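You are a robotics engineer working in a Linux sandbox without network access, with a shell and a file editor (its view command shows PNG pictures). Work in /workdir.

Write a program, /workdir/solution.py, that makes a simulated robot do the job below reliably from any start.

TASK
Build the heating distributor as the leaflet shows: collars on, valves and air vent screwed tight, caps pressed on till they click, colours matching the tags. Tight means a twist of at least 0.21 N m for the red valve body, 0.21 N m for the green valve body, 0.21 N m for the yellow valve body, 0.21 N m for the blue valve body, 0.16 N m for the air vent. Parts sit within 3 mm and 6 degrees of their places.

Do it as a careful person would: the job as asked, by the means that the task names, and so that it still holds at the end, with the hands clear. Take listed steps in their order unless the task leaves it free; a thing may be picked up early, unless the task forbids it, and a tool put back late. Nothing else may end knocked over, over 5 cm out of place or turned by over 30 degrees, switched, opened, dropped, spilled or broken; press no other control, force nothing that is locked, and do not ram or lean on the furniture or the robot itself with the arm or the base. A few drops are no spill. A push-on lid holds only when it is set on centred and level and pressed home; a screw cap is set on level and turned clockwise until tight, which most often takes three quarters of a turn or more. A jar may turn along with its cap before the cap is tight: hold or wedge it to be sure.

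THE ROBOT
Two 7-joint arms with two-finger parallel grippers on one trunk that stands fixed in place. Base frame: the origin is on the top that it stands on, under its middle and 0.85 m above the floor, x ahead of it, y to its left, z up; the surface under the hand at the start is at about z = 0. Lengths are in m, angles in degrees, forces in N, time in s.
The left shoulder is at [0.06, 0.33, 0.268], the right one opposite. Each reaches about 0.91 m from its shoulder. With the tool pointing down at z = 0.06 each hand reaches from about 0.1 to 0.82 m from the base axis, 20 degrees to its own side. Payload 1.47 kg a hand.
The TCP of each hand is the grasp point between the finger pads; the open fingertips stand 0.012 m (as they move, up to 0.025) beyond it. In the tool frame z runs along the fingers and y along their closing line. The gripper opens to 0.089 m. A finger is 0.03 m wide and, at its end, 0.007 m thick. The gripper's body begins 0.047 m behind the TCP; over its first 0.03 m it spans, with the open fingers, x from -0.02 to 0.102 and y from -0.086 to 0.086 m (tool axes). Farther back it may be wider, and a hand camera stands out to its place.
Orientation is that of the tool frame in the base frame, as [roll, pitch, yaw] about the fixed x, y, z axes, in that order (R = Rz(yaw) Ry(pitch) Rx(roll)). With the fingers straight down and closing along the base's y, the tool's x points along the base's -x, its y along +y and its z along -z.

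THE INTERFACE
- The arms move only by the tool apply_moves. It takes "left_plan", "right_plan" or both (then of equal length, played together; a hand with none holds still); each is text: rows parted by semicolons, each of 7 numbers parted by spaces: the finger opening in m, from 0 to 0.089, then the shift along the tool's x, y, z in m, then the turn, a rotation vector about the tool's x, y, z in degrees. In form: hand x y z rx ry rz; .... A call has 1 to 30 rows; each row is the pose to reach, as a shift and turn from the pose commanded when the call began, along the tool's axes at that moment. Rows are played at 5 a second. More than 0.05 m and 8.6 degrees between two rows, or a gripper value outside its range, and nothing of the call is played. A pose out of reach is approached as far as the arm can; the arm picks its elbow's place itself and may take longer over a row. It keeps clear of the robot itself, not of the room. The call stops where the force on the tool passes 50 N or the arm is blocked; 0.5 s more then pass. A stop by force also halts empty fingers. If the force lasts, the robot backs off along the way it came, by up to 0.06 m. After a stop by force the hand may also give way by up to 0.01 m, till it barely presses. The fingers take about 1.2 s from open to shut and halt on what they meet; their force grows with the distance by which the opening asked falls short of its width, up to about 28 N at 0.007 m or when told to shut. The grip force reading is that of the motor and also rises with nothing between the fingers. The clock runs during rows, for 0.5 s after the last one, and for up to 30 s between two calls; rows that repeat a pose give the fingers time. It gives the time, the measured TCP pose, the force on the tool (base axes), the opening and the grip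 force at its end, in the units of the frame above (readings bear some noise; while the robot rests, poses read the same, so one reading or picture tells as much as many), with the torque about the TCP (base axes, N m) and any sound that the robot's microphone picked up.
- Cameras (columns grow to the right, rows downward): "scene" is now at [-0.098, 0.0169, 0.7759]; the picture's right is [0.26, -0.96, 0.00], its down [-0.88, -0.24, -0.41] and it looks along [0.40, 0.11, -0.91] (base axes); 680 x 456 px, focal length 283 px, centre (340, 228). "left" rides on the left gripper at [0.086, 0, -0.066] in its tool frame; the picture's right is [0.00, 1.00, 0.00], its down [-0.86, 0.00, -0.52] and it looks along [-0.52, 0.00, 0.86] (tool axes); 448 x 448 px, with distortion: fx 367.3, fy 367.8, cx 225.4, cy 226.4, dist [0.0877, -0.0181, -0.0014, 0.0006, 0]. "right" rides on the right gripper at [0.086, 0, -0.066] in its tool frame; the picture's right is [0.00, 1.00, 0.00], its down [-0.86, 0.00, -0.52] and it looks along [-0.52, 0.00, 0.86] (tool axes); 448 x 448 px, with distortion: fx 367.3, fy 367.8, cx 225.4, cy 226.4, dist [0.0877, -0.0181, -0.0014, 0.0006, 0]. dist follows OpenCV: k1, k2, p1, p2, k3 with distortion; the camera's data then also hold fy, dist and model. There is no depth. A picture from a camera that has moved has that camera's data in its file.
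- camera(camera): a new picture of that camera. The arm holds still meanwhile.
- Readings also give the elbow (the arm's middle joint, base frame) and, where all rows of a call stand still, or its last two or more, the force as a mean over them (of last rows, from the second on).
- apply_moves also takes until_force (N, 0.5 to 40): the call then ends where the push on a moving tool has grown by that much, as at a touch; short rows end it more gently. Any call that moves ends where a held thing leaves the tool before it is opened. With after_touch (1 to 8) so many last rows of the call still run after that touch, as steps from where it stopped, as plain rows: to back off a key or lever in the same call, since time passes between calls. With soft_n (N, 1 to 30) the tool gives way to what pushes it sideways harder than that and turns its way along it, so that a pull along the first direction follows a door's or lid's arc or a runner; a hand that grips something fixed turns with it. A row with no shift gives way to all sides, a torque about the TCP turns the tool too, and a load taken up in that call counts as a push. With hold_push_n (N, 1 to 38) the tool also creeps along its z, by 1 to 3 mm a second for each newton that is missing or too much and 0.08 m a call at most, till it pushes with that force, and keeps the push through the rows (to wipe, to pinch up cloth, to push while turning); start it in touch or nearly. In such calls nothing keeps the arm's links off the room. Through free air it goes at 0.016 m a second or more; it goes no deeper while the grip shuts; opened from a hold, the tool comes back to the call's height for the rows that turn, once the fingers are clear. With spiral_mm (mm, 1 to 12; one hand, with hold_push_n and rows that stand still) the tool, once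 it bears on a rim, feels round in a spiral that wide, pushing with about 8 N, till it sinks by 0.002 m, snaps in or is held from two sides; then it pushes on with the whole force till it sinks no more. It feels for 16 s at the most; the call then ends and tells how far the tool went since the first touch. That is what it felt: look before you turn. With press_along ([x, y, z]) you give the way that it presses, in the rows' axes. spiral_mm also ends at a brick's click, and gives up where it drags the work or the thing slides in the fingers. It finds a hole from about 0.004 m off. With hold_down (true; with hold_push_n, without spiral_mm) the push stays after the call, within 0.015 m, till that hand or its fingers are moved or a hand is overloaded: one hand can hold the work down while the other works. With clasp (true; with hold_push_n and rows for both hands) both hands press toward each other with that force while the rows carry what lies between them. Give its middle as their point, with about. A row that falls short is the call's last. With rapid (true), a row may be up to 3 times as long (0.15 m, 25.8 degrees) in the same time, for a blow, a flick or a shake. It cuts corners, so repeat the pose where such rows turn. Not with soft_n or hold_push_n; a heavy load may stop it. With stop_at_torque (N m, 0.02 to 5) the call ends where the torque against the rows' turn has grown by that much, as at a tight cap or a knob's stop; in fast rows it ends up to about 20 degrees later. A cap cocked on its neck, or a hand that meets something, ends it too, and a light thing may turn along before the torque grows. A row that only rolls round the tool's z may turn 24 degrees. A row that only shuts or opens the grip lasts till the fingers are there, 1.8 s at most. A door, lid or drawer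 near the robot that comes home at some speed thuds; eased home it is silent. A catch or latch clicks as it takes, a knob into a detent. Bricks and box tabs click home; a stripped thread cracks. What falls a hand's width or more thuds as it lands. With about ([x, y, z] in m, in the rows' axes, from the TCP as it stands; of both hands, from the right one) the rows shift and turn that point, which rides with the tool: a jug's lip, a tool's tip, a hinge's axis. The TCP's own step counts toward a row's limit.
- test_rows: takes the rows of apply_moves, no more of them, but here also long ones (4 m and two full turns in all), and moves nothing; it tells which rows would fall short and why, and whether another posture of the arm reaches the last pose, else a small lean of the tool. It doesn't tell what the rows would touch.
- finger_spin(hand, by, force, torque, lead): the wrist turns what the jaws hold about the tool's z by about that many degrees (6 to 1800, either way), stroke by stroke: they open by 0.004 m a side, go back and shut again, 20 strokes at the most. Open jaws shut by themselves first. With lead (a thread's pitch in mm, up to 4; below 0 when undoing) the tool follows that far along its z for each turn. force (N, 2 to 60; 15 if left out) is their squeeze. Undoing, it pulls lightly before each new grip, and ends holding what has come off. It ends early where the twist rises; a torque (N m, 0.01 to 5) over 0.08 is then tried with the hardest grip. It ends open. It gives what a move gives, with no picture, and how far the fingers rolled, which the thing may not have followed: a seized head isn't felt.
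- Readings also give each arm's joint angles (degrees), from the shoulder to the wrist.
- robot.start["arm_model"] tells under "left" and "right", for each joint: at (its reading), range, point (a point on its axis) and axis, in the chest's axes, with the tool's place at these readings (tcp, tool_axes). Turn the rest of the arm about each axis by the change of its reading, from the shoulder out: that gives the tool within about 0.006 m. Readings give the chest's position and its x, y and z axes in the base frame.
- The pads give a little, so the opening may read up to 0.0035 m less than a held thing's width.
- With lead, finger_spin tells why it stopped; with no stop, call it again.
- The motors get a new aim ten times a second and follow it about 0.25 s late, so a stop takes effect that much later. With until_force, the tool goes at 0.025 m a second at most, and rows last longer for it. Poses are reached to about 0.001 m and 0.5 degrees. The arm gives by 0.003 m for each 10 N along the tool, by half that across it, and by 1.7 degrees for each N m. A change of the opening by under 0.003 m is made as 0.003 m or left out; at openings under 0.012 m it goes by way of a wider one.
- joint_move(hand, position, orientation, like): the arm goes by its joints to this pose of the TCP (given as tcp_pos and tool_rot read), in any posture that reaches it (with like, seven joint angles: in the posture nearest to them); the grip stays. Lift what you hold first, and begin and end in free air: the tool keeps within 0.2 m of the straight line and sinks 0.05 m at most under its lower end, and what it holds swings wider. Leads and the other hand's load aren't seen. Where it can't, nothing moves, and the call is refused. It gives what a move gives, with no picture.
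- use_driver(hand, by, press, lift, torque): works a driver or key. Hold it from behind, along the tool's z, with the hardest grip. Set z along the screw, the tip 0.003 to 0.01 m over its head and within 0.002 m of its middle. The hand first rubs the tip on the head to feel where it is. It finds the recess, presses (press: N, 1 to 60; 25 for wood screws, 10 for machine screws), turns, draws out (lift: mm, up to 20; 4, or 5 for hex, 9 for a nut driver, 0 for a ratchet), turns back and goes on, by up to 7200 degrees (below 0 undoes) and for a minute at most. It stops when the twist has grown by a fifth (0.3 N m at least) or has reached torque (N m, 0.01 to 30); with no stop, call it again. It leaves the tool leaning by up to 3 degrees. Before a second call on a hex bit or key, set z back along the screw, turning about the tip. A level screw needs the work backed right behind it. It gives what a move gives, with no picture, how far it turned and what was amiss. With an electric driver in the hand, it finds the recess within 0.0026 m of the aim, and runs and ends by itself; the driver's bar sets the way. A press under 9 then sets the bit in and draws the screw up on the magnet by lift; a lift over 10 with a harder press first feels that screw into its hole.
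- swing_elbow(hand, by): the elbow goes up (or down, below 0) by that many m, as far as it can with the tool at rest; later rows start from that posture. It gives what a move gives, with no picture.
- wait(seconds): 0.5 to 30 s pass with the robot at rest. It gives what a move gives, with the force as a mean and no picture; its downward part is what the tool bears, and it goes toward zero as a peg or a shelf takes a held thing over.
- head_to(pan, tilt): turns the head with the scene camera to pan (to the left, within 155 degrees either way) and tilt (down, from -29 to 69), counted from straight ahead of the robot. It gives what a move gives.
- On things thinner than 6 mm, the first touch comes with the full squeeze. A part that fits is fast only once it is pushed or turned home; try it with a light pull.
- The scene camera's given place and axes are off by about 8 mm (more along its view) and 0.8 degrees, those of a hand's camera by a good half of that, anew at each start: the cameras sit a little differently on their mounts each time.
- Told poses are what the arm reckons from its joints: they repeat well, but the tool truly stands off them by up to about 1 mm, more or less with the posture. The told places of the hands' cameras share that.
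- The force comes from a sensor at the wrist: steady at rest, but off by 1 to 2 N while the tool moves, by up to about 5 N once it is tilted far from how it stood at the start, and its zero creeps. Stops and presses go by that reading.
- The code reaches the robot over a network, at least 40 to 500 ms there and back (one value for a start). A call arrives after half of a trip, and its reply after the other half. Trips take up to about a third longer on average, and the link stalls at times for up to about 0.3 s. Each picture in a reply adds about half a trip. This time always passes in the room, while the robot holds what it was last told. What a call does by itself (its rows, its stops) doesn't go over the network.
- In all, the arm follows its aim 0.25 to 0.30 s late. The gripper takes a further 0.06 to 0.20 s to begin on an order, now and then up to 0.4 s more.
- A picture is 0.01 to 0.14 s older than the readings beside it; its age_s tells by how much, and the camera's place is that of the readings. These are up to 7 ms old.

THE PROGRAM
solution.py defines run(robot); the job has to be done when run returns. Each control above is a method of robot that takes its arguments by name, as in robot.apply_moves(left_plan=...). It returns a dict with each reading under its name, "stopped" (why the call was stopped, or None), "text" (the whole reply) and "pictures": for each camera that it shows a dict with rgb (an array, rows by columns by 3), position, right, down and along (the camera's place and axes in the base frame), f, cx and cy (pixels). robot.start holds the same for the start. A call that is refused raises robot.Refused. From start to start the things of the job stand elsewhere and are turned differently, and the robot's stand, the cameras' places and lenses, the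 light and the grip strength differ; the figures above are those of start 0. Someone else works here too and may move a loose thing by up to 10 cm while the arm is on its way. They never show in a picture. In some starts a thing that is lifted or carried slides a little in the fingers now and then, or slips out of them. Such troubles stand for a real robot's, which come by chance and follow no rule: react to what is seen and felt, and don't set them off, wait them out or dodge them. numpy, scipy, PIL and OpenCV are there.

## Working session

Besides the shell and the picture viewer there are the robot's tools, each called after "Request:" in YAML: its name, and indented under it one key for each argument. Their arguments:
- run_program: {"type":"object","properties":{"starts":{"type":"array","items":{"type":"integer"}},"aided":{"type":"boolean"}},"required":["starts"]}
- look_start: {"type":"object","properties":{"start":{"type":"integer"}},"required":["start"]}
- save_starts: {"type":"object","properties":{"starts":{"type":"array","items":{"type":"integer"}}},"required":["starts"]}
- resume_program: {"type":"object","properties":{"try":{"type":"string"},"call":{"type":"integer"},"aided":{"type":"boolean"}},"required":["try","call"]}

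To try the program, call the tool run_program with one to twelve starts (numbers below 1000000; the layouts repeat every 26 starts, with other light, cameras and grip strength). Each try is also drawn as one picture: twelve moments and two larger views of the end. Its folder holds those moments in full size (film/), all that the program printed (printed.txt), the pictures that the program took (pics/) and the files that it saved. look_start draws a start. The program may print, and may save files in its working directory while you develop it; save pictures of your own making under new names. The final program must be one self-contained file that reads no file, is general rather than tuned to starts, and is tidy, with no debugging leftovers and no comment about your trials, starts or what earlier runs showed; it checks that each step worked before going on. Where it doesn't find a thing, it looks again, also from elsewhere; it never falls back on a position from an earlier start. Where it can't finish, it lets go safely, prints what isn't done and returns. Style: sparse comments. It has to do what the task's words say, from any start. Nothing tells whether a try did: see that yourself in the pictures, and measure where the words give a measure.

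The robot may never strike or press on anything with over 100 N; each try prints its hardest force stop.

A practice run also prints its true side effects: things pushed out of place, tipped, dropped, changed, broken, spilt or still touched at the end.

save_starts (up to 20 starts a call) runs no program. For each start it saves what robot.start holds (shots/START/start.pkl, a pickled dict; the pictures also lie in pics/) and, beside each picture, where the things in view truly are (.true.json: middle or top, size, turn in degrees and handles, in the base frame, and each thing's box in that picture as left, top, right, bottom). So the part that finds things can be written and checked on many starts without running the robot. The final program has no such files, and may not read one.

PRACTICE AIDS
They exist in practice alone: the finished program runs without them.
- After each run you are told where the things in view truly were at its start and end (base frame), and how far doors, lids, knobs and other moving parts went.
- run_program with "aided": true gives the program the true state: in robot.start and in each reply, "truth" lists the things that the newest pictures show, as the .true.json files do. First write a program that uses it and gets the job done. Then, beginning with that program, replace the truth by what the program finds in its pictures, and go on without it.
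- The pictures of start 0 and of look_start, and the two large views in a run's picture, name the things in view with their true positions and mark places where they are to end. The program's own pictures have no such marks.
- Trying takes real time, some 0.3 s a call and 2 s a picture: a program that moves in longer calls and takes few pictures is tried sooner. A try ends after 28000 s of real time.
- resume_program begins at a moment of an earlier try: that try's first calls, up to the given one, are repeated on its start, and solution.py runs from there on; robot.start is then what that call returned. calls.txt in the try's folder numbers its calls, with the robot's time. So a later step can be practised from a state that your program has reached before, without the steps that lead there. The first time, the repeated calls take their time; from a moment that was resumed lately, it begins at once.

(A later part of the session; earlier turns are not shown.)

```bash
cd /workdir; cat runs/016_start1/log.txt | cut -c1-150 | tail -n +6 | grep -v "^   bar\|^   hover" | head -150
```

```text
t 67.3 call 37 [0, 0, 0, 0, 0, 0, 0, 0, 0, 0, 0, 0, 0]
   grasp [0.2401 0.2998 0.009 ] [0. 0. 1.] toll 0 room 7.0 open 0.045 tilt 0 False
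   held collar [(0.72, [-1.6, 0.6, -0.1, -0.0, 0.0]), (0.72, [-1.9, 0.6, 0.1, -0.2, 0.0])] 
   set_on collar x -0.095 (0, 0) touched True foot 0.0659 aim [ 0.1981 -0.0028  0.    ]
   inspect collar edge 0.86 paint 0.99 dz 0.7
t 120.0 call 58 [2, 0, 0, 0, 0, 0, 0, 0, 0, 0, 0, 0, 0]
   grasp [0.2688 0.3475 0.009 ] [0. 0. 1.] toll 0 room 7.0 open 0.045 tilt 0 False
   held collar [(0.72, [-1.2, 0.8, -0.1, -0.2, 0.0]), (0.73, [-2.4, 0.7, 1.0, -1.3, 0.0])] 
   set_on collar x -0.037 (0, 0) touched True foot 0.0661 aim [0.2372 0.0407 0.    ]
   inspect collar edge 0.85 paint 1.0 dz -0.9
t 162.2 call 80 [2, 2, 0, 0, 0, 0, 0, 0, 0, 0, 0, 0, 0]
   grasp [0.2489 0.4496 0.009 ] [0. 0. 1.] toll 0 room 7.0 open 0.045 tilt 0 False
   held collar [(0.71, [-1.8, 0.9, -0.1, -0.1, -0.0]), (0.72, [-3.3, 0.7, 1.5, -1.3, 0.0])] 
   set_on collar x 0.021 (0, 0) touched True foot 0.0664 aim [0.2761 0.0834 0.    ]
   inspect collar edge 0.83 paint 1.0 dz -0.4
t 205.5 call 103 [2, 2, 2, 0, 0, 0, 0, 0, 0, 0, 0, 0, 0]
   grasp [0.2349 0.5274 0.009 ] [0. 0. 1.] toll 28 room 5.0 open 0.045 tilt 0 False
   held collar [(0.71, [-0.3, 0.3, 0.0, -0.2, -0.0]), (0.73, [-0.8, 0.3, 0.5, -0.8, -0.0])] 
   set_on collar x 0.079 (0, 0) touched True foot 0.066 aim [0.3148 0.1263 0.    ]
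   inspect collar edge 0.84 paint 1.0 dz -0.3
t 243.3 call 123 [2, 2, 2, 2, 0, 0, 0, 0, 0, 0, 0, 0, 0]
TROUBLE the blue valve is not where it was call 127
t 251.8 call 127 [2, 2, 2, 2, 0, 0, 0, 0, 0, 0, 0, 0, 0]
   grasp [0.3234 0.5001 0.0275] [0. 0. 1.] toll 0 room 7.0 open 0.041 tilt 0 False
   held green valve [(0.66, [-0.5, -0.5, 0.2, -1.0, 0.1]), (0.68, [-0.6, -0.6, 0.1, -1.9, 0.2])] 
   set_on green valve x -0.037 (0, 0) touched True foot 0.0811 aim [0.237  0.0403 0.    ]
   stroke 221 of 230 stopped False T [-0.1   0.15  0.02] F [-7.8  1.   3.7] z 0.1253 total 221
   stroke 287 of 300 stopped False T [-0.01 -0.02  0.02] F [-3.2 -1.5  0.8] z 0.1245 total 507
   stroke 296 of 310 stopped False T [ 0.02 -0.01  0.02] F [-5.  -1.8  0.9] z 0.123 total 804
   stroke 232 of 300 stopped True T [-0.01 -0.09 -0.03] F [3.3 0.8 0.9] z 0.1219 total 1036
      twist -0.04 J7 130.2 w 0.0281
   stroke 6 of 320 stopped True T [ 0.06 -0.1  -0.34] F [-0.2  0.7  0.2] z 0.1218 total 1056
      twist -0.05 J7 162.5 w 0.032
   stroke 1 of 320 stopped True T [-0.04 -0.09 -0.02] F [-0.8 -0.2  0.8] z 0.1216 total 1076
      twist -0.11 J7 156.7 w 0.0325
   stroke 4 of 310 stopped True T [-0.01 -0.05 -0.31] F [ 0.2 -0.7  0.3] z 0.1214 total 1096
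      twist -0.07 J7 161.6 w 0.032
   stroke 1 of 320 stopped True T [-0.02 -0.05  0.  ] F [ 0.4 -1.7 -0.2] z 0.1218 total 1116
      twist -0.01 J7 156.1 w 0.0325
   stroke 4 of 310 stopped True T [ 0.07  0.09 -0.02] F [0.  1.5 0.9] z 0.1215 total 1136
      twist -0.05 J7 154.6 w 0.032
   stroke 2 of 310 stopped True T [-0.02  0.   -0.09] F [ 0.7 -2.2  0. ] z 0.122 total 1156
      twist -0.18 J7 161.6 w 0.032
   stroke 1 of 320 stopped True T [ 0.02 -0.04 -0.03] F [-0.5 -0.3  0.4] z 0.1216 total 1176
      twist -0.01 J7 155.2 w 0.0325
   stroke 2 of 310 stopped True T [ 0.07 -0.13 -0.21] F [-0.8 -0.1  0.7] z 0.122 total 1196
      twist -0.18 J7 161.0 w 0.032
   stroke 0 of 320 stopped True T [ 0.06 -0.07  0.  ] F [-0.4 -0.7  0.3] z 0.1218 total 1216
      twist 0.02 J7 156.6 w 0.0325
   stroke 6 of 310 stopped True T [ 0.08  0.04 -0.22] F [ 0.4 -1.3 -0.1] z 0.1221 total 1236
      twist -0.18 J7 160.7 w 0.032
   stroke 1 of 320 stopped True T [ 0.07 -0.22 -0.03] F [-0.3 -3.   0. ] z 0.1227 total 1256
      twist -0.01 J7 152.7 w 0.032
   stroke 2 of 320 stopped True T [-0.03  0.09 -0.04] F [-0.7 -0.3  0.3] z 0.1222 total 1276
      twist -0.13 J7 156.1 w 0.0325
   stroke 4 of 310 stopped True T [ 0.12  0.14 -0.18] F [ 1.  -0.7  0.3] z 0.1219 total 1296
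      twist -0.03 J7 161.2 w 0.032
   stroke 1 of 320 stopped True T [-0.02  0.01  0.  ] F [ 0.9 -1.9 -0.2] z 0.122 total 1316
      twist 0.08 J7 154.7 w 0.0325
      twist 0.21 J7 153.3 w 0.0325
      twist 0.18 J7 152.1 w 0.0325
      twist 0.24 J7 151.0 w 0.0325
      twist 0.22 J7 150.0 w 0.0325
      twist 0.25 J7 149.1 w 0.0325
      twist 0.23 J7 148.5 w 0.032
      twist 0.21 J7 147.6 w 0.032
      twist 0.21 J7 146.4 w 0.032
      twist 0.17 J7 145.1 w 0.032
   stroke 3 of 310 stopped True T [-0.06 -0.21 -0.04] F [-2.2  1.3  2.4] z 0.1216 total 1336
      twist -0.09 J7 149.2 w 0.032
   stroke 2 of 320 stopped True T [-0.09 -0.15 -0.03] F [-0.8 -0.2 -0.2] z 0.1214 total 1356
      twist 0.02 J7 151.5 w 0.0325
   stroke 1 of 320 stopped True T [-0.11 -0.01  0.01] F [-1.7  1.   0.7] z 0.1221 total 1376
      twist -0.02 J7 151.5 w 0.0325
   stroke 1 of 320 stopped True T [-0.04  0.   -0.02] F [-0.3 -1.7  0.3] z 0.1213 total 1396
      twist -0.05 J7 151.9 w 0.032
   stroke 2 of 320 stopped True T [ 0.02 -0.01  0.02] F [ 0.7 -1.6  0.1] z 0.1226 total 1416
      twist -0.09 J7 151.9 w 0.0325
   stroke 1 of 320 stopped True T [-0.06  0.01 -0.01] F [-1.5 -0.8  0. ] z 0.1221 total 1436
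      twist -0.04 J7 151.7 w 0.0325
   stroke 1 of 320 stopped True T [-0.01  0.11 -0.02] F [ 1.2 -1.4  0.1] z 0.1217 total 1456
      twist -0.06 J7 152.0 w 0.0325
   stroke 2 of 320 stopped True T [-0.1  -0.07 -0.02] F [-1.3 -0.7  0.6] z 0.1217 total 1476
      twist -0.09 J7 149.0 w 0.032
   stroke 2 of 320 stopped True T [-0.06 -0.08  0.  ] F [ 0.2 -0.5  0.2] z 0.1218 total 1496
      twist -0.02 J7 151.5 w 0.0325
   stroke 1 of 320 stopped True T [-0.04 -0.23 -0.04] F [-1.1 -1.1  0.3] z 0.1216 total 1516
      twist -0.05 J7 150.1 w 0.032
   stroke 4 of 320 stopped True T [-0.02  0.16 -0.03] F [0.2 0.  0.3] z 0.1221 total 1536
      twist -0.07 J7 150.6 w 0.0325
   stroke 3 of 320 stopped True T [-0.08 -0.02  0.02] F [-0.5 -0.9 -0.1] z 0.1221 total 1556
      twist 0.0 J7 150.9 w 0.0325
   stroke 2 of 320 stopped True T [-0.09  0.06  0.03] F [ 1.4 -1.2 -0.1] z 0.122 total 1576
      twist 0.05 J7 149.5 w 0.032
   stroke 2 of 320 stopped True T [-0.08  0.02  0.01] F [ 1.2 -1.5 -0.2] z 0.1219 total 1596
      twist -0.11 J7 150.0 w 0.0325
   stroke 2 of 320 stopped True T [-0.1   0.13  0.  ] F [0.8 0.3 0.2] z 0.1219 total 1616
      twist 0.06 J7 149.7 w 0.032
      twist 0.12 J7 148.1 w 0.032
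      twist 0.24 J7 146.6 w 0.032
      twist 0.2 J7 145.9 w 0.032
      twist 0.19 J7 144.8 w 0.032
      twist 0.19 J7 143.5 w 0.032
      twist 0.16 J7 142.3 w 0.032
      twist 0.14 J7 140.7 w 0.0316
      twist 0.11 J7 139.0 w 0.0316
      twist 0.08 J7 137.3 w 0.0313
   stroke 0 of 310 stopped True T [-0.12  0.05  0.03] F [ 0.5 -2.1 -0.3] z 0.1225 total 1636
      twist -0.13 J7 158.3 w 0.032
   stroke 1 of 320 stopped True T [-0.09 -0.04  0.  ] F [ 0.5 -2.   0.1] z 0.1225 total 1656
      twist 0.0 J7 151.3 w 0.0325
   stroke 0 of 320 stopped True T [-0.09 -0.11 -0.03] F [-0.7 -0.2  0.3] z 0.1212 total 1676
      twist -0.1 J7 149.6 w 0.0325
   stroke 2 of 320 stopped True T [-0.06 -0.17 -0.03] F [-0.6  0.5  0.7] z 0.1211 total 1696
      twist -0.08 J7 148.7 w 0.032
   stroke 2 of 310 stopped True T [-0.04 -0.26  0.04] F [ 0.2 -0.2  0.2] z 0.1222 total 1716
      twist -0.01 J7 149.5 w 0.0325
   stroke 1 of 320 stopped True T [-0.05  0.06 -0.02] F [-1.6  0.5  0.5] z 0.1219 total 1736
      twist -0.05 J7 147.8 w 0.032
   stroke 0 of 310 stopped True T [-0.13 -0.23 -0.02] F [-2.3  0.5  1.3] z 0.1221 total 1756
      twist -0.01 J7 148.6 w 0.032
   stroke 4 of 310 stopped True T [-0.06  0.03 -0.03] F [-1.4  1.7  0.8] z 0.1218 total 1776
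      twist -0.07 J7 161.1 w 0.0316
   stroke 1 of 320 stopped True T [-0.02 -0.15 -0.02] F [-0.8 -1.4 -0.3] z 0.1223 total 1796
      twist 0.05 J7 149.0 w 0.0325
   stroke 3 of 320 stopped True T [-0.09 -0.06 -0.02] F [-0.9 -0.5 -0.4] z 0.1221 total 1816
      twist -0.07 J7 149.1 w 0.0325
   stroke 2 of 320 stopped True T [-0.07 -0.07 -0.02] F [-1.5 -1.5  0.1] z 0.1217 total 1836
      twist -0.02 J7 147.5 w 0.032
   stroke 1 of 310 stopped True T [-0.08 -0.12 -0.01] F [-2.1 -1.4 -0.1] z 0.1216 total 1856
      twist 0.1 J7 148.3 w 0.0325
      twist 0.14 J7 146.6 w 0.0325
      twist 0.24 J7 145.0 w 0.032
      twist 0.19 J7 144.3 w 0.032
      twist 0.18 J7 143.2 w 0.032
      twist 0.19 J7 141.8 w 0.032
      twist 0.18 J7 140.5 w 0.032
      twist 0.16 J7 139.1 w 0.0316
      twist 0.11 J7 137.4 w 0.0316
      twist 0.1 J7 135.7 w 0.0313
   stroke 1 of 310 stopped True T [-0.09 -0.29 -0.04] F [-2.  -0.4  0.3] z 0.1225 total 1876
      twist -0.06 J7 157.9 w 0.032
   stroke 2 of 320 stopped True T [-0.02  0.    0.02] F [ 0.9 -0.5 -0.2] z 0.1209 total 1896
      twist -0.09 J7 147.3 w 0.0325
   stroke 0 of 310 stopped True T [-0.12 -0.03 -0.01] F [-1.6 -1.   0.1] z 0.1216 total 1916
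      twist -0.06 J7 148.0 w 0.032
   stroke 1 of 310 stopped True T [-0.12 -0.18  0.01] F [-1.4 -0.3  0.1] z 0.1219 total 1936
      twist -0.08 J7 147.5 w 0.032
   stroke 1 of 310 stopped True T [-0.15 -0.11 -0.03] F [-1.4 -2.6 -0.2] z 0.1218 total 1956
      twist 0.01 J7 146.9 w 0.032
```

```bash
cd /workdir; wc -l src/*.py; cat src/h_job.py
```

```text
  119 src/a_geom.py
  142 src/b_arm.py
  214 src/c_move.py
  123 src/d_shape.py
  180 src/e_see.py
  233 src/f_find.py
  209 src/g_bench.py
  478 src/h_job.py
 1698 total
# ---------------------------------------------------------------- the job

Plan_ = namedtuple("Plan_", "arm part grasps ways user")


class Job:
    def __init__(self, robot):
        self.link, self.bench = Link(robot), Bench()
        self.arms = left, right = Arm(self.link, "left"), Arm(self.link, "right")
        left.other, right.other = right, left
        self.busy, self.searches = set(self.arms), 0

    def nearest(self, point):
        return sorted(self.arms, key=lambda arm: flat_distance(arm.chain.shoulder, point))

    def park(self, arm):
        side = np.sign(arm.chain.shoulder[1])
        arm.go([Pose((x, side * y, 0.36), tool_axes(side * heading))
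                for x, y in ((0.2, 0.58), (0.3, 0.6)) for heading in range(0, 360, 40)], self.bench.aloft)
        self.busy.discard(arm)

    def use(self, arm):
        if arm.other in self.busy:
            self.park(arm.other)
        self.busy.add(arm)

    def peer(self, arm, target, distance, dip, headings):
        """A picture of the target from one of these headings; None if the arm can't get there."""
        self.use(arm)
        aloft = self.bench.aloft
        ways = arm.ways([[look_pose(target, distance, heading, dip)] for heading in headings], aloft, aloft)
        if not ways:
            return None
        arm.travel(ways, aloft)
        return arm.look()

    # ------------------------------------------------------------ looking round

    def sweep(self, x, ys):
        views = [self.peer(self.nearest((x, y))[0], vec(x, y, 0), 0.44, 88, range(-90, 91, 15)) for y in ys]
        return [view for view in views if view]

    def survey(self):
        bench, views = self.bench, []
        for x, ys in ((0.27, (-0.5, -0.28, -0.06, 0.14, 0.36, 0.58, 0.78)), (0.24, np.arange(0.7, -0.65, -0.21)),
                      (0.31, np.arange(-0.6, 0.9, 0.16))):
            views += self.sweep(x, ys)
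            bench.bar, quality = find_bar(bench.shape, views)
            trays = [pose for quality, pose in find_trays(views)[:2] if quality > 0.58]
            print("survey", round(quality, 2), bench.bar.p.round(3), bearing(bench.bar.R[:, 0]).round(), [t.p.round(3) for t in trays], file=LOG)  #dbg
            if quality > 0.45 and len(trays) == 2:
                break
        else:
            raise Trouble("the bar and the two trays were not found")
        bench.trays = trays
        for arm in self.nearest(self.nearest(bench.bar.p)[0].chain.shoulder * -1):
            if flat_distance(arm.chain.shoulder, bench.bar.p) < 0.66:
                views += self.calibrate(arm)
        bench.tags, lead = read_tags(bench.bar, views)
        for distance in (0.24, 0.3, 0.35):
            if lead < 0.3:
                facing = bearing(bench.bar.R[:, 1])
                view = self.peer(self.nearest(bench.bar.p)[0], bench.bar.p, distance, 62, facing + np.arange(-45, 46, 15))
                views += [view] if view and bench.follow_bar(view) else []
                bench.tags, lead = read_tags(bench.bar, views)
        print("tags", bench.tags, round(lead, 2), file=LOG)  #dbg
        if lead < 0.15:
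            raise Trouble("the tags could not be read")
        return views

    def calibrate(self, arm):
        """Finds how the hand's camera sits, from pictures of the bar taken from several sides."""
        bench, side = self.bench, np.sign(arm.chain.shoulder[1])
        for attempt in range(3):
            outward, views = bearing(bench.bar.p - arm.chain.shoulder) + 20 * attempt, []
            for heading, distance, dip in ((-75, 0.27, 75), (-15, 0.23, 58), (45, 0.23, 60), (105, 0.27, 80), (160, 0.27, 70), (15, 0.32, 85)):
                if len(views) < 4:
                    view = self.peer(arm, bench.bar.p + TUBE_Z * Z, distance, dip, outward + side * heading + vec(-15, 0, 15))
                    views += [view] if view else []
            if len(views) < 3:
                return []
            bar, shape = bench.bar, bench.shape
            x = fit(shape, views, lambda x: [(v.told @ nudge(x[3:])).inverse @ bar @ on_table(*x[:3]) for v in views],
                    (0.006, 0.006, 2, 0.004, 0.004, 0.008, 0.4, 0.4, 0.4), (12, 9, 6, 4, 3, 2, 1.5, 1, 1))
            arm.mount.fix, bench.bar = nudge(x[3:]), bar @ on_table(*x[:3])
            print("calib", arm.side, (x * vec(1e3, 1e3, 1, 1e3, 1e3, 1e3, 1, 1, 1)).round(1), [round(agreement(shape, v, bench.bar), 2) for v in views], file=LOG)  #dbg
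            if min(agreement(shape, view, bench.bar) for view in views) > 0.45:
                arm.mount.measured = True
                return views
            arm.mount.fix = Pose()
            self.seek_bar(arm)
        raise Trouble(f"the {arm.side} camera could not be calibrated")

    def seek_bar(self, arm):
        bench, views = self.bench, []
        for shift in (0, 0.12, -0.12, 0.25, -0.25):
            view = self.peer(arm, vec(0.26, bench.bar.p[1] + shift, 0), 0.42, 88, range(0, 360, 30))
            if view:
                views.append(view)
                pose, quality = find_bar(bench.shape, views)
                if quality > 0.45:
                    bench.bar = pose
                    return
        raise Trouble("the bar was not found")

    def search(self, kinds, near):
        """Looks for missing parts, first near a place, from another height and side each time."""
        bench, self.searches = self.bench, self.searches + 1
        distance, dip, x = ((0.4, 88, 0.27), (0.3, 75, 0.3), (0.3, 80, 0.18), (0.36, 65, 0.25))[(self.searches - 1) % 4]
        places = [vec(x, y, 0) for y in np.arange(-0.6, 0.95, 0.45 * distance) if y > bench.leaflet.pose.p[1] + 0.2]
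        for place in [near * vec(1, 1, 0)] + sorted(places, key=lambda place: flat_distance(place, near)):
            for arm in self.nearest(place):
                view = self.peer(arm, place, distance, dip, 70 * self.searches + np.arange(-75, 76, 25))
                if view:
                    self.review(view)
                    break
            if any(part.kind in kinds for part in bench.parts):
                return

    def review(self, view):
        bench = self.bench
        if view.mount.measured:
            bench.follow_trays(view)
            if view.shows(view.project(bench.bar(np.outer(np.linspace(-0.15, 0.15, 10), X) + TUBE_Z * Z))).mean() > 0.45:
                bench.follow_bar(view)
        return bench.note(view)

    # ------------------------------------------------------------ taking and putting down

    def reaches(self, arm, seat):
        """Whether the arm can work at the seat."""
        top = (self.bench.bar @ seat.pose).p * vec(1, 1, 0)
        paths = [[Pose(top + z * Z, tool_axes(heading)) for z in (CARRY_Z, 0.11)] for heading in range(0, 360, 45)]
        return arm.mount.measured and bool(arm.ways(paths, ROOM, ROOM))

    def plan(self, parts, users, least):
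        """The easiest of the parts to take, and how."""
        bench = self.bench
        ranked = [(clear_grasps(list(grasps(part)), bench.solids(part), least), part) for part in parts]
        for options, part in sorted((r for r in ranked if r[0]), key=lambda r: r[0][0].toll + 40 * r[1].failures - 60 * min(r[1].merit, 0.3)):
            for arm in sorted(self.nearest(part.middle), key=lambda arm: arm not in users):
                self.use(arm)
                for batch in (options[:40], options[40:240]):
                    tolls = vec(*(grasp.toll for grasp in batch)) + 25 * min(part.failures, 3) * arm.random.random(len(batch))
                    ways = arm.ways([[backed(g.pose, HOVER_Z), g.pose] for g in batch], bench.solids(part), bench.aloft, tolls)
                    if ways:
                        return Plan_(arm, part, batch, ways, arm if arm in users else arm.other)
        return None

    def take(self, plan, least):
        """Looks at the part from above, grips it and lifts it; returns the grasp used."""
        bench, arm, part = self.bench, plan.arm, plan.part
        part.failures += 1
        grasp = plan.grasps[arm.travel(plan.ways, bench.aloft).index]
        seen = [p for p in self.review(arm.look()) if p.kind is part.kind and p.overlaps(part) and p.merit > 0]
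        print("   hover", part.kind.name, [(round(p.merit, 2), (1000 * (p.middle - part.middle)).round(1).tolist()) for p in seen], file=LOG)  #dbg
        if not seen:
            raise Trouble(f"the {part.kind.name} is not where it was")
        part = seen[0]
        bench.forget(part)
        bench.parts.append(part)

        def change(other):
            return np.linalg.norm(rotvec(other.pose.R.T @ grasp.pose.R))

        options = clear_grasps([g for g in grasps(part) if change(g) < 35], bench.solids(part), least - 0.001)
        options = [g for g in options if g.toll < grasp.toll + 60]
        if not options:
            raise Trouble(f"there is no room for the fingers at the {part.kind.name}")
        grasp = min(options, key=lambda g: g.toll + 0.5 * change(g))
        print("   grasp", part.middle.round(4), part.pose.axis.round(2), "toll", round(grasp.toll), "room", round(grasp.room * 1e3, 1), "open", round(grasp.opening, 4), "tilt", round(angle_between(grasp.pose.axis, -Z)), grasp.flips, file=LOG)  #dbg
        arm.settle(backed(grasp.pose, HOVER_Z - 0.01), grasp.opening)
        if arm.feel(grasp.pose.p, 0.024, 5) and np.linalg.norm(arm.pose.p - grasp.pose.p) > 0.0025:
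            raise Trouble(f"the fingers met something at the {part.kind.name}")
        arm.grip(0)
        if not -0.007 < arm.width - grasp.width < 0.0035:
            raise Trouble(f"the {part.kind.name} was not gripped")
        arm.held = Part(part.kind, centred(arm.pose.inverse @ part.pose, part.kind))
        arm.held.failures = part.failures - 1
        bench.forget(part)
        self.withdraw(arm)
        return grasp

    def withdraw(self, arm):
        """Lifts the hand clear of everything on the table."""
        pose = arm.pose
        if pose.p[2] < 0.07 and pose.axis[2] < -0.8 and arm.slide(backed(pose, 0.09)):
            raise Trouble(f"the {arm.side} hand was stopped as it drew back")
        arm.rise(CARRY_Z if arm.held else max(HOVER_Z, CARRY_Z if pose.axis[2] > -0.8 else 0))

    def put_down(self, arm, flip, user, away=None):
        """Sets the held part on a free spot, tipped up by a quarter turn if flip."""
        bench, held = self.bench, arm.held
        kind, solids = held.kind, bench.solids()
        ways, axis = [], (arm.pose @ held.pose).axis
        for tip in (90, 0) if flip else (0,):
            tool = Pose(R=turn(arm.pose.R[:, 1], tip) @ arm.pose.R)
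            axis = (tool @ held.pose).axis
            lying = abs(axis[2]) < 0.7
            level = unit(axis * vec(1, 1, 0)) if lying else np.sign(axis[2]) * Z
            tool = Pose(R=turn(unit(np.cross(axis, level)), angle_between(axis, level)) @ tool.R)
            tool = tool + ((kind.width if lying else kind.height) / 2 * Z - tool(held.middle))
            spots = [(spot, gap) for spot, gap in bench.free_spots() if away is None or flat_distance(spot, away) > 0.08]
            options = [(Pose(spot, turn(Z, yaw)) @ tool, gap) for spot, gap in spots for yaw in range(0, 360, 20)]
            options = [options[i] for i in arm.random.permutation(len(options))[:900]]
            opening = min(arm.width + 0.014, OPEN)
            room = hand_room([pose for pose, _ in options], opening, solids)
            if lying:
                placed = [Part(kind, pose @ held.pose) for pose, _ in options]
                then = [pinch(p.middle, p.middle[2] - kind.width / 2 + 0.002, kind.girth, bearing(-p.pose.axis), -28) for p in placed]
                room = np.minimum(room, np.maximum(hand_room(then, 0.046, solids), 0.0031))
            good = np.flatnonzero(room > 0.003)[:250]
            ends = [options[i][0] for i in good]
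            tolls = vec(*(4000 * max(0.012 - room[i], 0) + 2000 * max(0.02 - options[i][1], 0)
                          + 400 * max(flat_distance(options[i][0].p, user.chain.shoulder) - 0.45, 0) for i in good))
            ways = arm.ways([[end + (CARRY_Z + 0.01 - end.p[2]) * Z, end + 0.08 * Z, end] for end in ends], solids, bench.aloft, tolls)
            if ways:
                break
        way = arm.travel(ways, bench.aloft)
        end = ends[way.index]
        print("   put", tip, "at", end(held.middle).round(3), "tool z", end.axis.round(2), "cost", round(way.cost), file=LOG)  #dbg
        self.check_hold(arm)
        arm.settle(way.pose)
        arm.feel(end.p + 0.02 * Z, 0, 6) or arm.settle(end + 0.02 * Z) or arm.feel(end.p - 0.005 * Z, 0.025, 4)
        self.check_hold(arm)
        placed = Part(kind, arm.pose @ held.pose, 0.3)
        placed.failures = held.failures
        arm.grip(opening)
        arm.held = None
        bench.parts.append(placed)
        self.withdraw(arm)

    def check_hold(self, arm):
        if arm.width < 0.018:
            raise Trouble(f"the {arm.held.kind.name} slipped out of the fingers")

    # ------------------------------------------------------------ mounting

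    def mount(self, arm, seats):
        """Sets the held part on the first of the seats that it can be brought to."""
        bench, kind = self.bench, arm.held.kind
        seat = min(seats, key=lambda seat: (seat.misses, seat.x))
        for attempt in range(4):
            def over(yaw, z):
                return bench.bar @ Pose((seat.x, 0, z), turn(Z, yaw)) @ arm.held.pose.inverse

            solids, yaws = bench.solids(seat.x), np.arange(0, 360, 15)
            room = hand_room([over(yaw, seat.start) for yaw in yaws], kind.girth + 0.012, solids)
            yaws, room = yaws[room > 0.001], room[room > 0.001]
            tolls = 3000 * np.maximum(0.01 - room, 0) + 40 * attempt * arm.random.random(len(yaws))
            arm.travel(arm.ways([[over(yaw, CLEAR_Z + 0.012), over(yaw, seat.start)] for yaw in yaws], solids, bench.aloft, tolls), bench.aloft)
            self.check_hold(arm)
            view = arm.look()
            if not measure_held(arm, view):
                raise Trouble(f"the {kind.name} has shifted in the fingers")
            view.block(moved_balls(arm.pose, arm.load))
            if not bench.follow_bar(view):
                self.seek_bar(arm)
            elif self.set_on(arm, seat):
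                return seat
            else:
                seat.misses += 1
                self.withdraw(arm)
        raise Trouble(f"the {kind.name} did not go onto its place")

    def set_on(self, arm, seat):
        """Lowers the held part onto the seat; tells whether it came to rest at the right height."""
        held, stud = arm.held, self.bench.bar((seat.x, 0, 0))
        axis = (arm.pose @ held.pose).axis
        tool = Pose(R=turn(unit(np.cross(axis, Z)), angle_between(axis, Z)) @ arm.pose.R)
        tool = tool + (stud - tool(held.pose.p))
        arm.settle(tool + max(seat.entry + 0.012, CLEAR_Z) * Z)
        if arm.feel(tool.p + (seat.entry + 0.008) * Z, 0, 5):
            return False
        for shift in ((0, 0), (2, 0), (-2, 0), (0, 2), (0, -2), (4, 0), (-4, 0)):
            aim = tool + tool_axes(bearing(tool.R[:, 1]) - 90) @ vec(*shift, 0) * 0.001
            arm.settle(aim + (seat.entry + 0.007) * Z)
            touched = arm.feel(aim.p + (seat.start - 0.006) * Z, 0.04, 5)
            foot = arm.pose(held.pose.p)[2]
            print("   set_on", held.kind.name, "x", seat.x, shift, "touched", touched, "foot", round(foot, 4), "aim", stud.round(4), file=LOG)  #dbg
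            self.check_hold(arm)
            if not touched or foot < seat.start - 0.004 or foot > seat.entry + 0.004:
                break
            if foot < seat.start + min(0.55 * (seat.entry - seat.start), 0.005):
                seat.state, seat.z, arm.held = SET_ON, np.clip(foot, seat.home, seat.start + 0.001), None
                return True
            arm.rise(aim.p[2] + seat.entry + 0.007)
        return False

    def upright_at(self, arm, seat, tips, opening):
        """The tool straight over the seat at its present heading, with the fingertips at this height."""
        return Pose(self.bench.bar((seat.x, 0, tips + fingertip(opening))), tool_axes(bearing(-arm.pose.R[:, 0])))

    def regrip(self, arm, seat, height, opening, solids):
        """Lets go, rolls back, and takes hold again this far up the part; returns the idle torque."""
        arm.grip(opening)
        if arm.roll(arm.arc(solids, opening)[0]):
            raise Trouble("the hand was stopped as it rolled back")
        arm.settle(self.upright_at(arm, seat, seat.z + height, seat.kind.girth))
        idle = arm.read("ft_torque")[2]
        arm.grip(0)
        if not -0.003 < arm.width - seat.kind.girth < 0.007:
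            raise Trouble(f"the {seat.kind.name} is not on its stud")
        return idle

    def screw(self, arm, seat):
        """Turns the part in, stroke by stroke, and tightens it."""
        kind, solids = seat.kind, self.bench.solids(seat.x)
        loose, turned = kind.girth + 0.009, 0
        while turned < 2500:
            arm.slide(arm.pose + -0.0015 * Z)
            start, ahead = arm.read("joint angles")[6], arm.arc(solids, loose)[1]
            stopped = arm.roll(ahead, stop_at_torque=0.1)
            stroke = abs(arm.read("joint angles")[6] - start)
            turned, seat.z = turned + max(stroke, 20), max(seat.z - kind.pitch * stroke / 360, seat.home)
            print("   stroke", round(stroke), "of", ahead, "stopped", stopped, "T", arm.read("ft_torque"), "F", arm.read("contact_force"), "z", arm.pose.p[2].round(4), "total", round(turned), file=LOG)  #dbg
            if (stopped or arm.read("ft_torque")[2] > 0.1) and self.tighten(arm, seat, solids):
                arm.grip(loose + 0.005)
                seat.z = seat.home
                return
            self.regrip(arm, seat, kind.hold + 0.001, loose, solids)
        raise Trouble(f"the {kind.name} does not get tight")

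    def tighten(self, arm, seat, solids):
        """Small turns until the wrist reads well over the twist asked for; a valve is held by its flats."""
        kind = seat.kind
        height, opening = (0.006, 0.04) if kind.sort == "valve" else (kind.hold, kind.girth + 0.009)
        idle, most = self.regrip(arm, seat, height, opening, solids), 0
        arm.roll(28, 1, stop_at_torque=0.1)
        for _ in range(10):
            twist = arm.read("ft_torque")[2] - idle
            print("      twist", round(twist, 3), "J7", arm.read("joint angles")[6], "w", arm.width, file=LOG)  #dbg
            most = max(most, twist)
            if twist > 1.45 * kind.tight or most < 0.06:
                break
            arm.roll(np.clip((1.55 * kind.tight - twist) / 0.1, 0.5, 2))
        return most > 1.2 * kind.tight

    def press(self, arm, seat):
        """Presses the cap home with the shut fingertips."""
        top = seat.home + seat.kind.height
        for attempt in range(3):
            if attempt == 0:
                arm.rise(top + 0.018 + fingertip(0))
            above = self.upright_at(arm, seat, top + 0.014, 0)
            arm.settle(above)
            arm.grip(0)
            self.link.heard = ""
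            arm.play([(0, 0, 0, z, 0, 0, 0) for z in np.r_[0.004, np.arange(0.008, 0.034, 0.0015)]], until_force=38)
            print("   press", repr(self.link.heard), "tips", round(arm.pose.p[2] - 0.025, 4), "F", arm.read("contact_force"), file=LOG)  #dbg
            if "snap" in self.link.heard or "click" in self.link.heard:
                seat.z = seat.home
                return
        raise Trouble(f"the {seat.kind.name} did not click")

    def fasten(self, arm, seat):
        if seat.kind.pitch:
            self.screw(arm, seat)
        else:
            arm.grip(seat.kind.girth + 0.012)
            if seat.kind.sort == "cap":
                self.press(arm, seat)
        seat.state = DONE
        self.withdraw(arm)
        view = arm.look()
        self.bench.follow_bar(view)
        self.bench.inspect(view, seat)

    # ------------------------------------------------------------ the steps

    def advance(self, seats):
        """One move towards filling these seats."""
        bench = self.bench
        empty = [seat for seat in seats if seat.state == EMPTY]
        kinds = {seat.kind for seat in empty}
        parts = [part for part in bench.parts if part.kind in kinds]
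        if not parts:
            return self.search(kinds, self.lost)
        users = [arm for arm in self.arms if all(self.reaches(arm, seat) for seat in empty)]
        blockers = [other for other in bench.parts if other not in parts
                    and any(flat_distance(other.middle, part.middle) < 0.07 for part in parts)]
        for choice, least in ((parts, 0.0015), (blockers, 0.0015), (parts, -0.001)):
            plan = self.plan(choice, users, least)
            if plan:
                break
        else:
            for part in parts:
                bench.forget(part)
            raise Trouble(f"the fingers can't get at the {parts[0].kind.name}")
        self.lost = plan.part.middle
        grasp = self.take(plan, least)
        arm, kind = plan.arm, plan.part.kind
        centric = angle_between(grasp.pose.axis, -Z) < 5 and abs(arm.held.middle[0]) < 0.002
        if arm is plan.user and kind in kinds and plan.part.upright and (centric or not kind.pitch):
            self.fasten(arm, self.mount(arm, [seat for seat in empty if seat.kind is kind]))
        else:
            self.put_down(arm, grasp.flips, plan.user)

    def recover(self):
        for arm in self.arms:
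            if arm.held and arm.width < 0.018:
                self.lost, arm.held = arm.pose.p, None
            if not arm.held and arm.opening == 0 and arm.pose.p[2] < HOVER_Z - 0.02:
                arm.grip(min(arm.width + 0.012, OPEN))
            self.withdraw(arm)
            if arm.held:
                self.put_down(arm, False, arm)

    def build(self):
        bench = self.bench
        views = self.survey()
        steps = leaflet_steps(bench.tags)
        bench.seats, self.lost = [seat for step in steps for seat in step], bench.bar.p
        for view in views:
            if view.mount.measured:
                bench.follow_trays(view)
        for view in views:
            if any(viewing([view], tray.p, 260) for tray in bench.trays):
                bench.note(view)
        print("parts", [(p.kind.name, p.middle.round(3).tolist(), round(p.merit, 2)) for p in bench.parts], file=LOG)  #dbg
        for seats in steps:
            for _ in range(8 + 5 * len(seats)):
                if all(seat.state == DONE for seat in seats):
                    break
                try:
                    print("t", self.link.reading["clock"], "call", CALLS[0], [s.state for s in bench.seats], file=LOG)  #dbg
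                    self.advance(seats)
                except Trouble as trouble:
                    print(f"{trouble}; trying again")
                    print("TROUBLE", trouble, "call", CALLS[0], file=LOG)  #dbg
                    if STOP_AT_TROUBLE(trouble): return  #dbg
                    self.recover()
            else:
                return

    def leave(self):
        self.recover()
        for arm in list(self.busy):
            self.park(arm)


def centred(pose, kind):
    """A part's pose in the tool's frame once the jaws have squared it up."""
    part, axis = Part(kind, pose), pose.axis
    square = unit(axis * (vec(1, 0, 1) if abs(axis[1]) < 0.7 else Y))
    R = turn(unit(np.cross(axis, square)), angle_between(axis, square)) @ pose.R
    return Pose(part.middle * vec(1, 0, 1) - R[:, 2] * kind.height / 2, R)


def measure_held(arm, view):
    """Finds how the part sits between the fingers; tells whether that is clear and secure."""
    held, local = arm.held, view.pose.inverse @ arm.pose
    kind, middle, fits = held.kind, held.middle, []
    rolls = (0, 30) if kind.pitch else (0,)
    for (slip, spread), roll in product(((0, (0.0015, 0.0006, 1)), (0, (0.003, 0.003, 5)), (0.005, (0.003, 0.003, 5))), rolls):
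        def place(x):
            return Pose(middle + (x[0], x[1], x[2] + slip), turn(Y, x[3])) @ (held.pose + -middle) @ Pose(R=turn(Z, roll + x[4]))

        x = fit(kind.shape, [view], lambda x: [local @ place(x)], (spread[0], 0.001, *spread[1:], 15 if kind.pitch else 0.1), (7, 5, 3, 2, 1.3, 1))
        fits.append((agreement(kind.shape, view, arm.pose @ place(x)), place(x), x + (0, 0, slip, 0, roll)))
    steady, slipped = (max(some, key=lambda entry: entry[0]) for some in (fits[:len(rolls)], fits[len(rolls):]))
    moved = abs(slipped[2][2]) > 0.002 or abs(slipped[2][3]) > 3
    quality, pose, _ = slipped if moved and slipped[0] > steady[0] + 0.03 else steady
    print("   held", kind.name, [(round(f[0], 2), (f[2] * vec(1e3, 1e3, 1e3, 1, 1)).round(1).tolist()) for f in (steady, slipped)], "SLIP" if pose is slipped[1] else "", file=LOG)  #dbg
    if quality > 0.3:
        held.pose = pose
    return quality > 0.3


def run(robot):
    job = Job(robot)
    for stage in (job.build, job.leave):
        try:
            stage()
        except Trouble as trouble:
            print(trouble)
    undone = [seat.kind.name for seat in job.bench.seats if seat.state != DONE]
    print("Not done: " + ", ".join(undone or ["everything"]) if undone or not job.bench.seats else "The distributor is built.")
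```

```bash
cd /workdir; cat src/c_move.py
```

```text
Way = namedtuple("Way", "cost index pose posture")


class Arm:
    """One arm: its readings, its clearances and its moves."""

    WEIGHTS = vec(1, 1, 1, 0.8, 0.6, 0.6, 0.25)

    def __init__(self, link, side):
        self.link, self.side = link, side
        self.chain = Chain(link.robot.start["arm_model"][side], np.array(link.reading["chest position"]))
        self.opening, self.mount = OPEN, Mount()
        self.held = self.other = None
        self.random = np.random.default_rng(0)

    def read(self, name):
        return np.array(self.link.reading[f"{self.side}_{name}"], float)

    @property
    def pose(self):
        return Pose(self.read("tcp_pos"), Rotation.from_euler("xyz", self.read("tool_rot"), degrees=True).as_matrix())

    @property
    def q(self):
        q, there = self.chain.solve(self.pose, [self.read("joint angles")], 4)
        return q[0] if there[0] else self.read("joint angles")

    @property
    def balls(self):
        return np.concatenate(self.chain.balls(self.read("joint angles")[None], BODY_BALLS), 1)

    @property
    def load(self):
        return self.held.balls(0.016) if self.held else np.zeros((0, 4))

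    @property
    def width(self):
        return float(self.read("opening"))

    def gaps(self, q, solids, hand=True, opening=None):
        """Room to spare in each posture: to the solids, the table, the other arm and the arm itself."""
        tool = np.vstack([hand_balls(opening or self.width), self.load])
        links = self.chain.balls(q, np.vstack([BODY_BALLS, tool[::4]]))
        arm = np.concatenate(links[1:6], 1)
        gaps = [clearance(arm, solids) - 0.012, (arm[..., 2] - arm[..., 3]).min(1) - 0.025,
                ball_gap(np.concatenate(links[4:], 1), np.concatenate(links[:2], 1)) - 0.008,
                ball_gap(np.concatenate([arm, links[6]], 1), self.other.balls) - 0.03]
        if hand:
            gaps.append(clearance(self.chain.balls(q, tool)[6], solids))
        return np.min(gaps, 0)

    def awkwardness(self, q):
        slack = np.minimum(q - self.chain.limits[:, 0], self.chain.limits[:, 1] - q)
        return (2 * np.maximum(18 - slack, 0).sum(1) + 2 * np.maximum(20 - q[:, 5], 0)
                + np.maximum(np.abs(q[:, [1, 2, 4]]) - (70, 70, 80), 0).sum(1))

    def ways(self, paths, solids, aloft, tolls=0):
        """Clear ways to run through one of these short paths of poses, cheapest first.

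        The first pose of a path has to be clear of aloft, the others of solids."""
        if not paths:
            return []
        near, tries = self.q, int(np.clip(400 // len(paths), 5, 20))
        index = np.repeat(np.arange(len(paths)), tries)
        q = vec(0, -35, 0, 120, 0, 85, 0) + np.outer(self.random.uniform(-75, 75, len(index)), (1, 0, -0.8, 0, -0.5, 0, 0))
        q += self.random.normal(size=q.shape) * (10, 20, 10, 10, 15, 10, 80)
        q[:, 0] += vec(*(bearing(path[0].p - self.chain.shoulder) for path in paths))[index] * self.chain.axes[0, 2]
        q[::tries], track = near, []
        for poses in zip(*paths):
            aim = Pose(vec(*(pose.p for pose in poses))[index], vec(*(pose.R for pose in poses))[index])
            solved, there = self.chain.solve(aim, q)
            if track:
                there &= np.abs(solved - q).max(1) < 70
            if not there.any():
                return []
            track, index, q = [t[there] for t in track + [solved]], index[there], solved[there]
        cost = (np.linalg.norm((track[0] - near) * self.WEIGHTS, axis=1) * 0.3 + np.broadcast_to(tolls, len(paths))[index]
                + np.max([self.awkwardness(q) for q in track], 0))
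        ways = []
        for rows in np.array_split(np.argsort(cost), len(cost) // 60 + 1):
            gap = np.min([self.gaps(q[rows], solids, hand=False) for q in track], 0)
            free = (gap > 0) & (self.gaps(track[0][rows], aloft) > 0)
            ways += [Way(cost[i] + 2500 * max(0.025 - g, 0), index[i], paths[index[i]][0], track[0][i])
                     for i, g in zip(rows[free], gap[free])]
            if len(ways) >= 25:
                break
        return sorted(ways, key=lambda way: way.cost)

    def passable(self, a, b, solids):
        q = np.linspace(a, b, int(np.abs((b - a) * self.WEIGHTS).max() / 2.5) + 3)
        gap = self.gaps(q, solids)
        return gap.min() > min(0.012, gap[0] - 0.002, gap[-1] - 0.002)

    def raised(self, q, rise):
        pose = self.chain.pose(q)
        higher, there = self.chain.solve(pose + rise * Z, [q])
        return higher[0] if there[0] else q

    def route(self, goal, solids):
        start = self.q
        if self.passable(start, goal, solids):
            return [goal]
        heights = [self.chain.pose(q).p[2] for q in (start, goal)]
        for level in max(heights) + vec(0, 0.04, 0.1, 0.17, 0.26):
            up, over = (self.raised(q, level - z) for q, z in zip((start, goal), heights))
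            if not (self.passable(start, up, solids) and self.passable(over, goal, solids)):
                continue
            if self.passable(up, over, solids):
                return [up, over, goal]
            if level > max(heights) + 0.15:
                for via in (up + over) / 2 + self.random.normal(size=(12, 7)) * 20:
                    via = np.clip(via, self.chain.limits[:, 0] + 10, self.chain.limits[:, 1] - 10)
                    if self.gaps(via[None], solids)[0] > 0.015 and all(
                            self.passable(a, b, solids) for a, b in ((up, via), (via, over))):
                        return [up, via, over, goal]
        return None

    def travel(self, ways, solids):
        """Goes to the start of the first way that can be got to, and returns that way."""
        for way in ways[:3] + ways[3::5]:
            route = self.route(way.posture, solids)
            if route is None:
                continue
            here, stops = self.q, []
            for q in route:
                pieces = int(np.ceil((np.abs((q - here) * self.WEIGHTS).max() - 0.5) / 60))
                stops += list(np.linspace(here, q, pieces + 1)[1:])
                here = q
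            for i, q in enumerate(stops):
                aim = way.pose if i == len(stops) - 1 else self.chain.pose(q)
                reply = self.link.call(
                    "joint_move", hand=self.side, position=aim.p.tolist(), like=q.tolist(),
                    orientation=Rotation.from_matrix(aim.R).as_euler("xyz", degrees=True).tolist())
                if reply["stopped"]:
                    raise Trouble(f"the {self.side} arm was stopped on its way")
            return way
        raise Trouble(f"no clear way for the {self.side} arm")

    def go(self, poses, solids):
        return self.travel(self.ways([[pose] for pose in poses], solids, solids), solids)

    def play(self, rows, **options):
        """Rows of opening, shift and turn; tells whether the call ended early."""
        plan = ";".join(" ".join(f"{v:.5f}" for v in row) for row in rows)
        self.opening = rows[-1][0]
        return bool(self.link.call("apply_moves", **{f"{self.side}_plan": plan}, **options)["stopped"])

    def slide(self, pose, step=0.02, opening=None, **options):
        """A straight move of the tool; tells whether it was stopped."""
        offset = self.pose.inverse @ pose
        spin = rotvec(offset.R)
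        count = int(np.clip(np.ceil(max(np.linalg.norm(offset.p) / step, np.linalg.norm(spin) / 7)), 1, 30))
        opening = self.opening if opening is None else opening
        return self.play([np.r_[opening, offset.p * k, spin * k] for k in np.arange(1, count + 1) / count], **options)

    def settle(self, pose, opening=None):
        for attempt in range(3):
            offset = self.pose.inverse @ pose
            if np.linalg.norm(offset.p) < 0.0004 and np.linalg.norm(rotvec(offset.R)) < 0.5 and (attempt or opening is None):
                return
            if self.slide(pose, 0.015, opening):
                raise Trouble(f"the {self.side} hand met something")

    def feel(self, point, slow, force):
        """A straight move that ends at a touch, slowly over its last stretch; tells whether it touched."""
        shift = self.pose.inverse(point)
        length = np.linalg.norm(shift)
        slow = min(slow, length)
        steps = np.r_[np.linspace(0, length - slow, int(np.ceil((length - slow) / 0.03)) + 1)[1:],
                      np.linspace(length - slow, length, int(np.clip(np.ceil(slow / 0.002), 1, 22)) + 1)[1:]]
        return self.play([np.r_[self.opening, unit(shift) * step, 0, 0, 0] for step in steps], until_force=force)

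    def rise(self, z):
        pose = self.pose
        if pose.p[2] < z - 0.002 and self.slide(pose + (z - pose.p[2]) * Z, 0.025):
            raise Trouble(f"the {self.side} hand was stopped as it rose")

    def arc(self, solids, opening):
        """How far the hand can roll back and ahead from where it is."""
        rolls = np.arange(-330, 331, 10)
        q = self.q + np.outer(rolls * np.sign(self.chain.axes[6] @ self.chain.tool.axis), np.eye(7)[6])
        barred = (np.abs(q[:, 6]) > self.chain.limits[6, 1] - 12) | (self.gaps(q, solids, opening=opening) < 0)
        return rolls[barred & (rolls < 0)].max(initial=-340) + 10, rolls[barred & (rolls > 0)].min(initial=340) - 10

    def roll(self, degrees, step=23, **options):
        angles = np.linspace(0, degrees, int(np.ceil(abs(degrees) / step)) + 1)[1:]
        return len(angles) > 0 and self.play([(self.opening, 0, 0, 0, 0, 0, angle) for angle in angles], **options)

    def grip(self, opening):
        self.play([np.r_[opening, np.zeros(6)]])

    def look(self):
        view = View(self.link.call("camera", camera=self.side)["pictures"][self.side], self.mount)
        view.block(np.vstack([moved_balls(self.pose, finger_balls(self.width)), self.other.balls[0], self.chain.links[0]]))
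        return view


class Link:
    """Calls the robot and keeps its latest readings and what it heard."""

    def __init__(self, robot):
        self.robot, self.reading, self.heard = robot, robot.start, ""

    def call(self, name, **arguments):
        try:
            reply = getattr(self.robot, name)(**arguments)
        except self.robot.Refused as refusal:
            raise Trouble(f"{name} was refused: {refusal}") from None
        if "left_tcp_pos" in reply:
            self.reading = reply
        self.heard += " ".join(line for line in reply["text"].splitlines() if line.startswith("heard"))
        return reply
```

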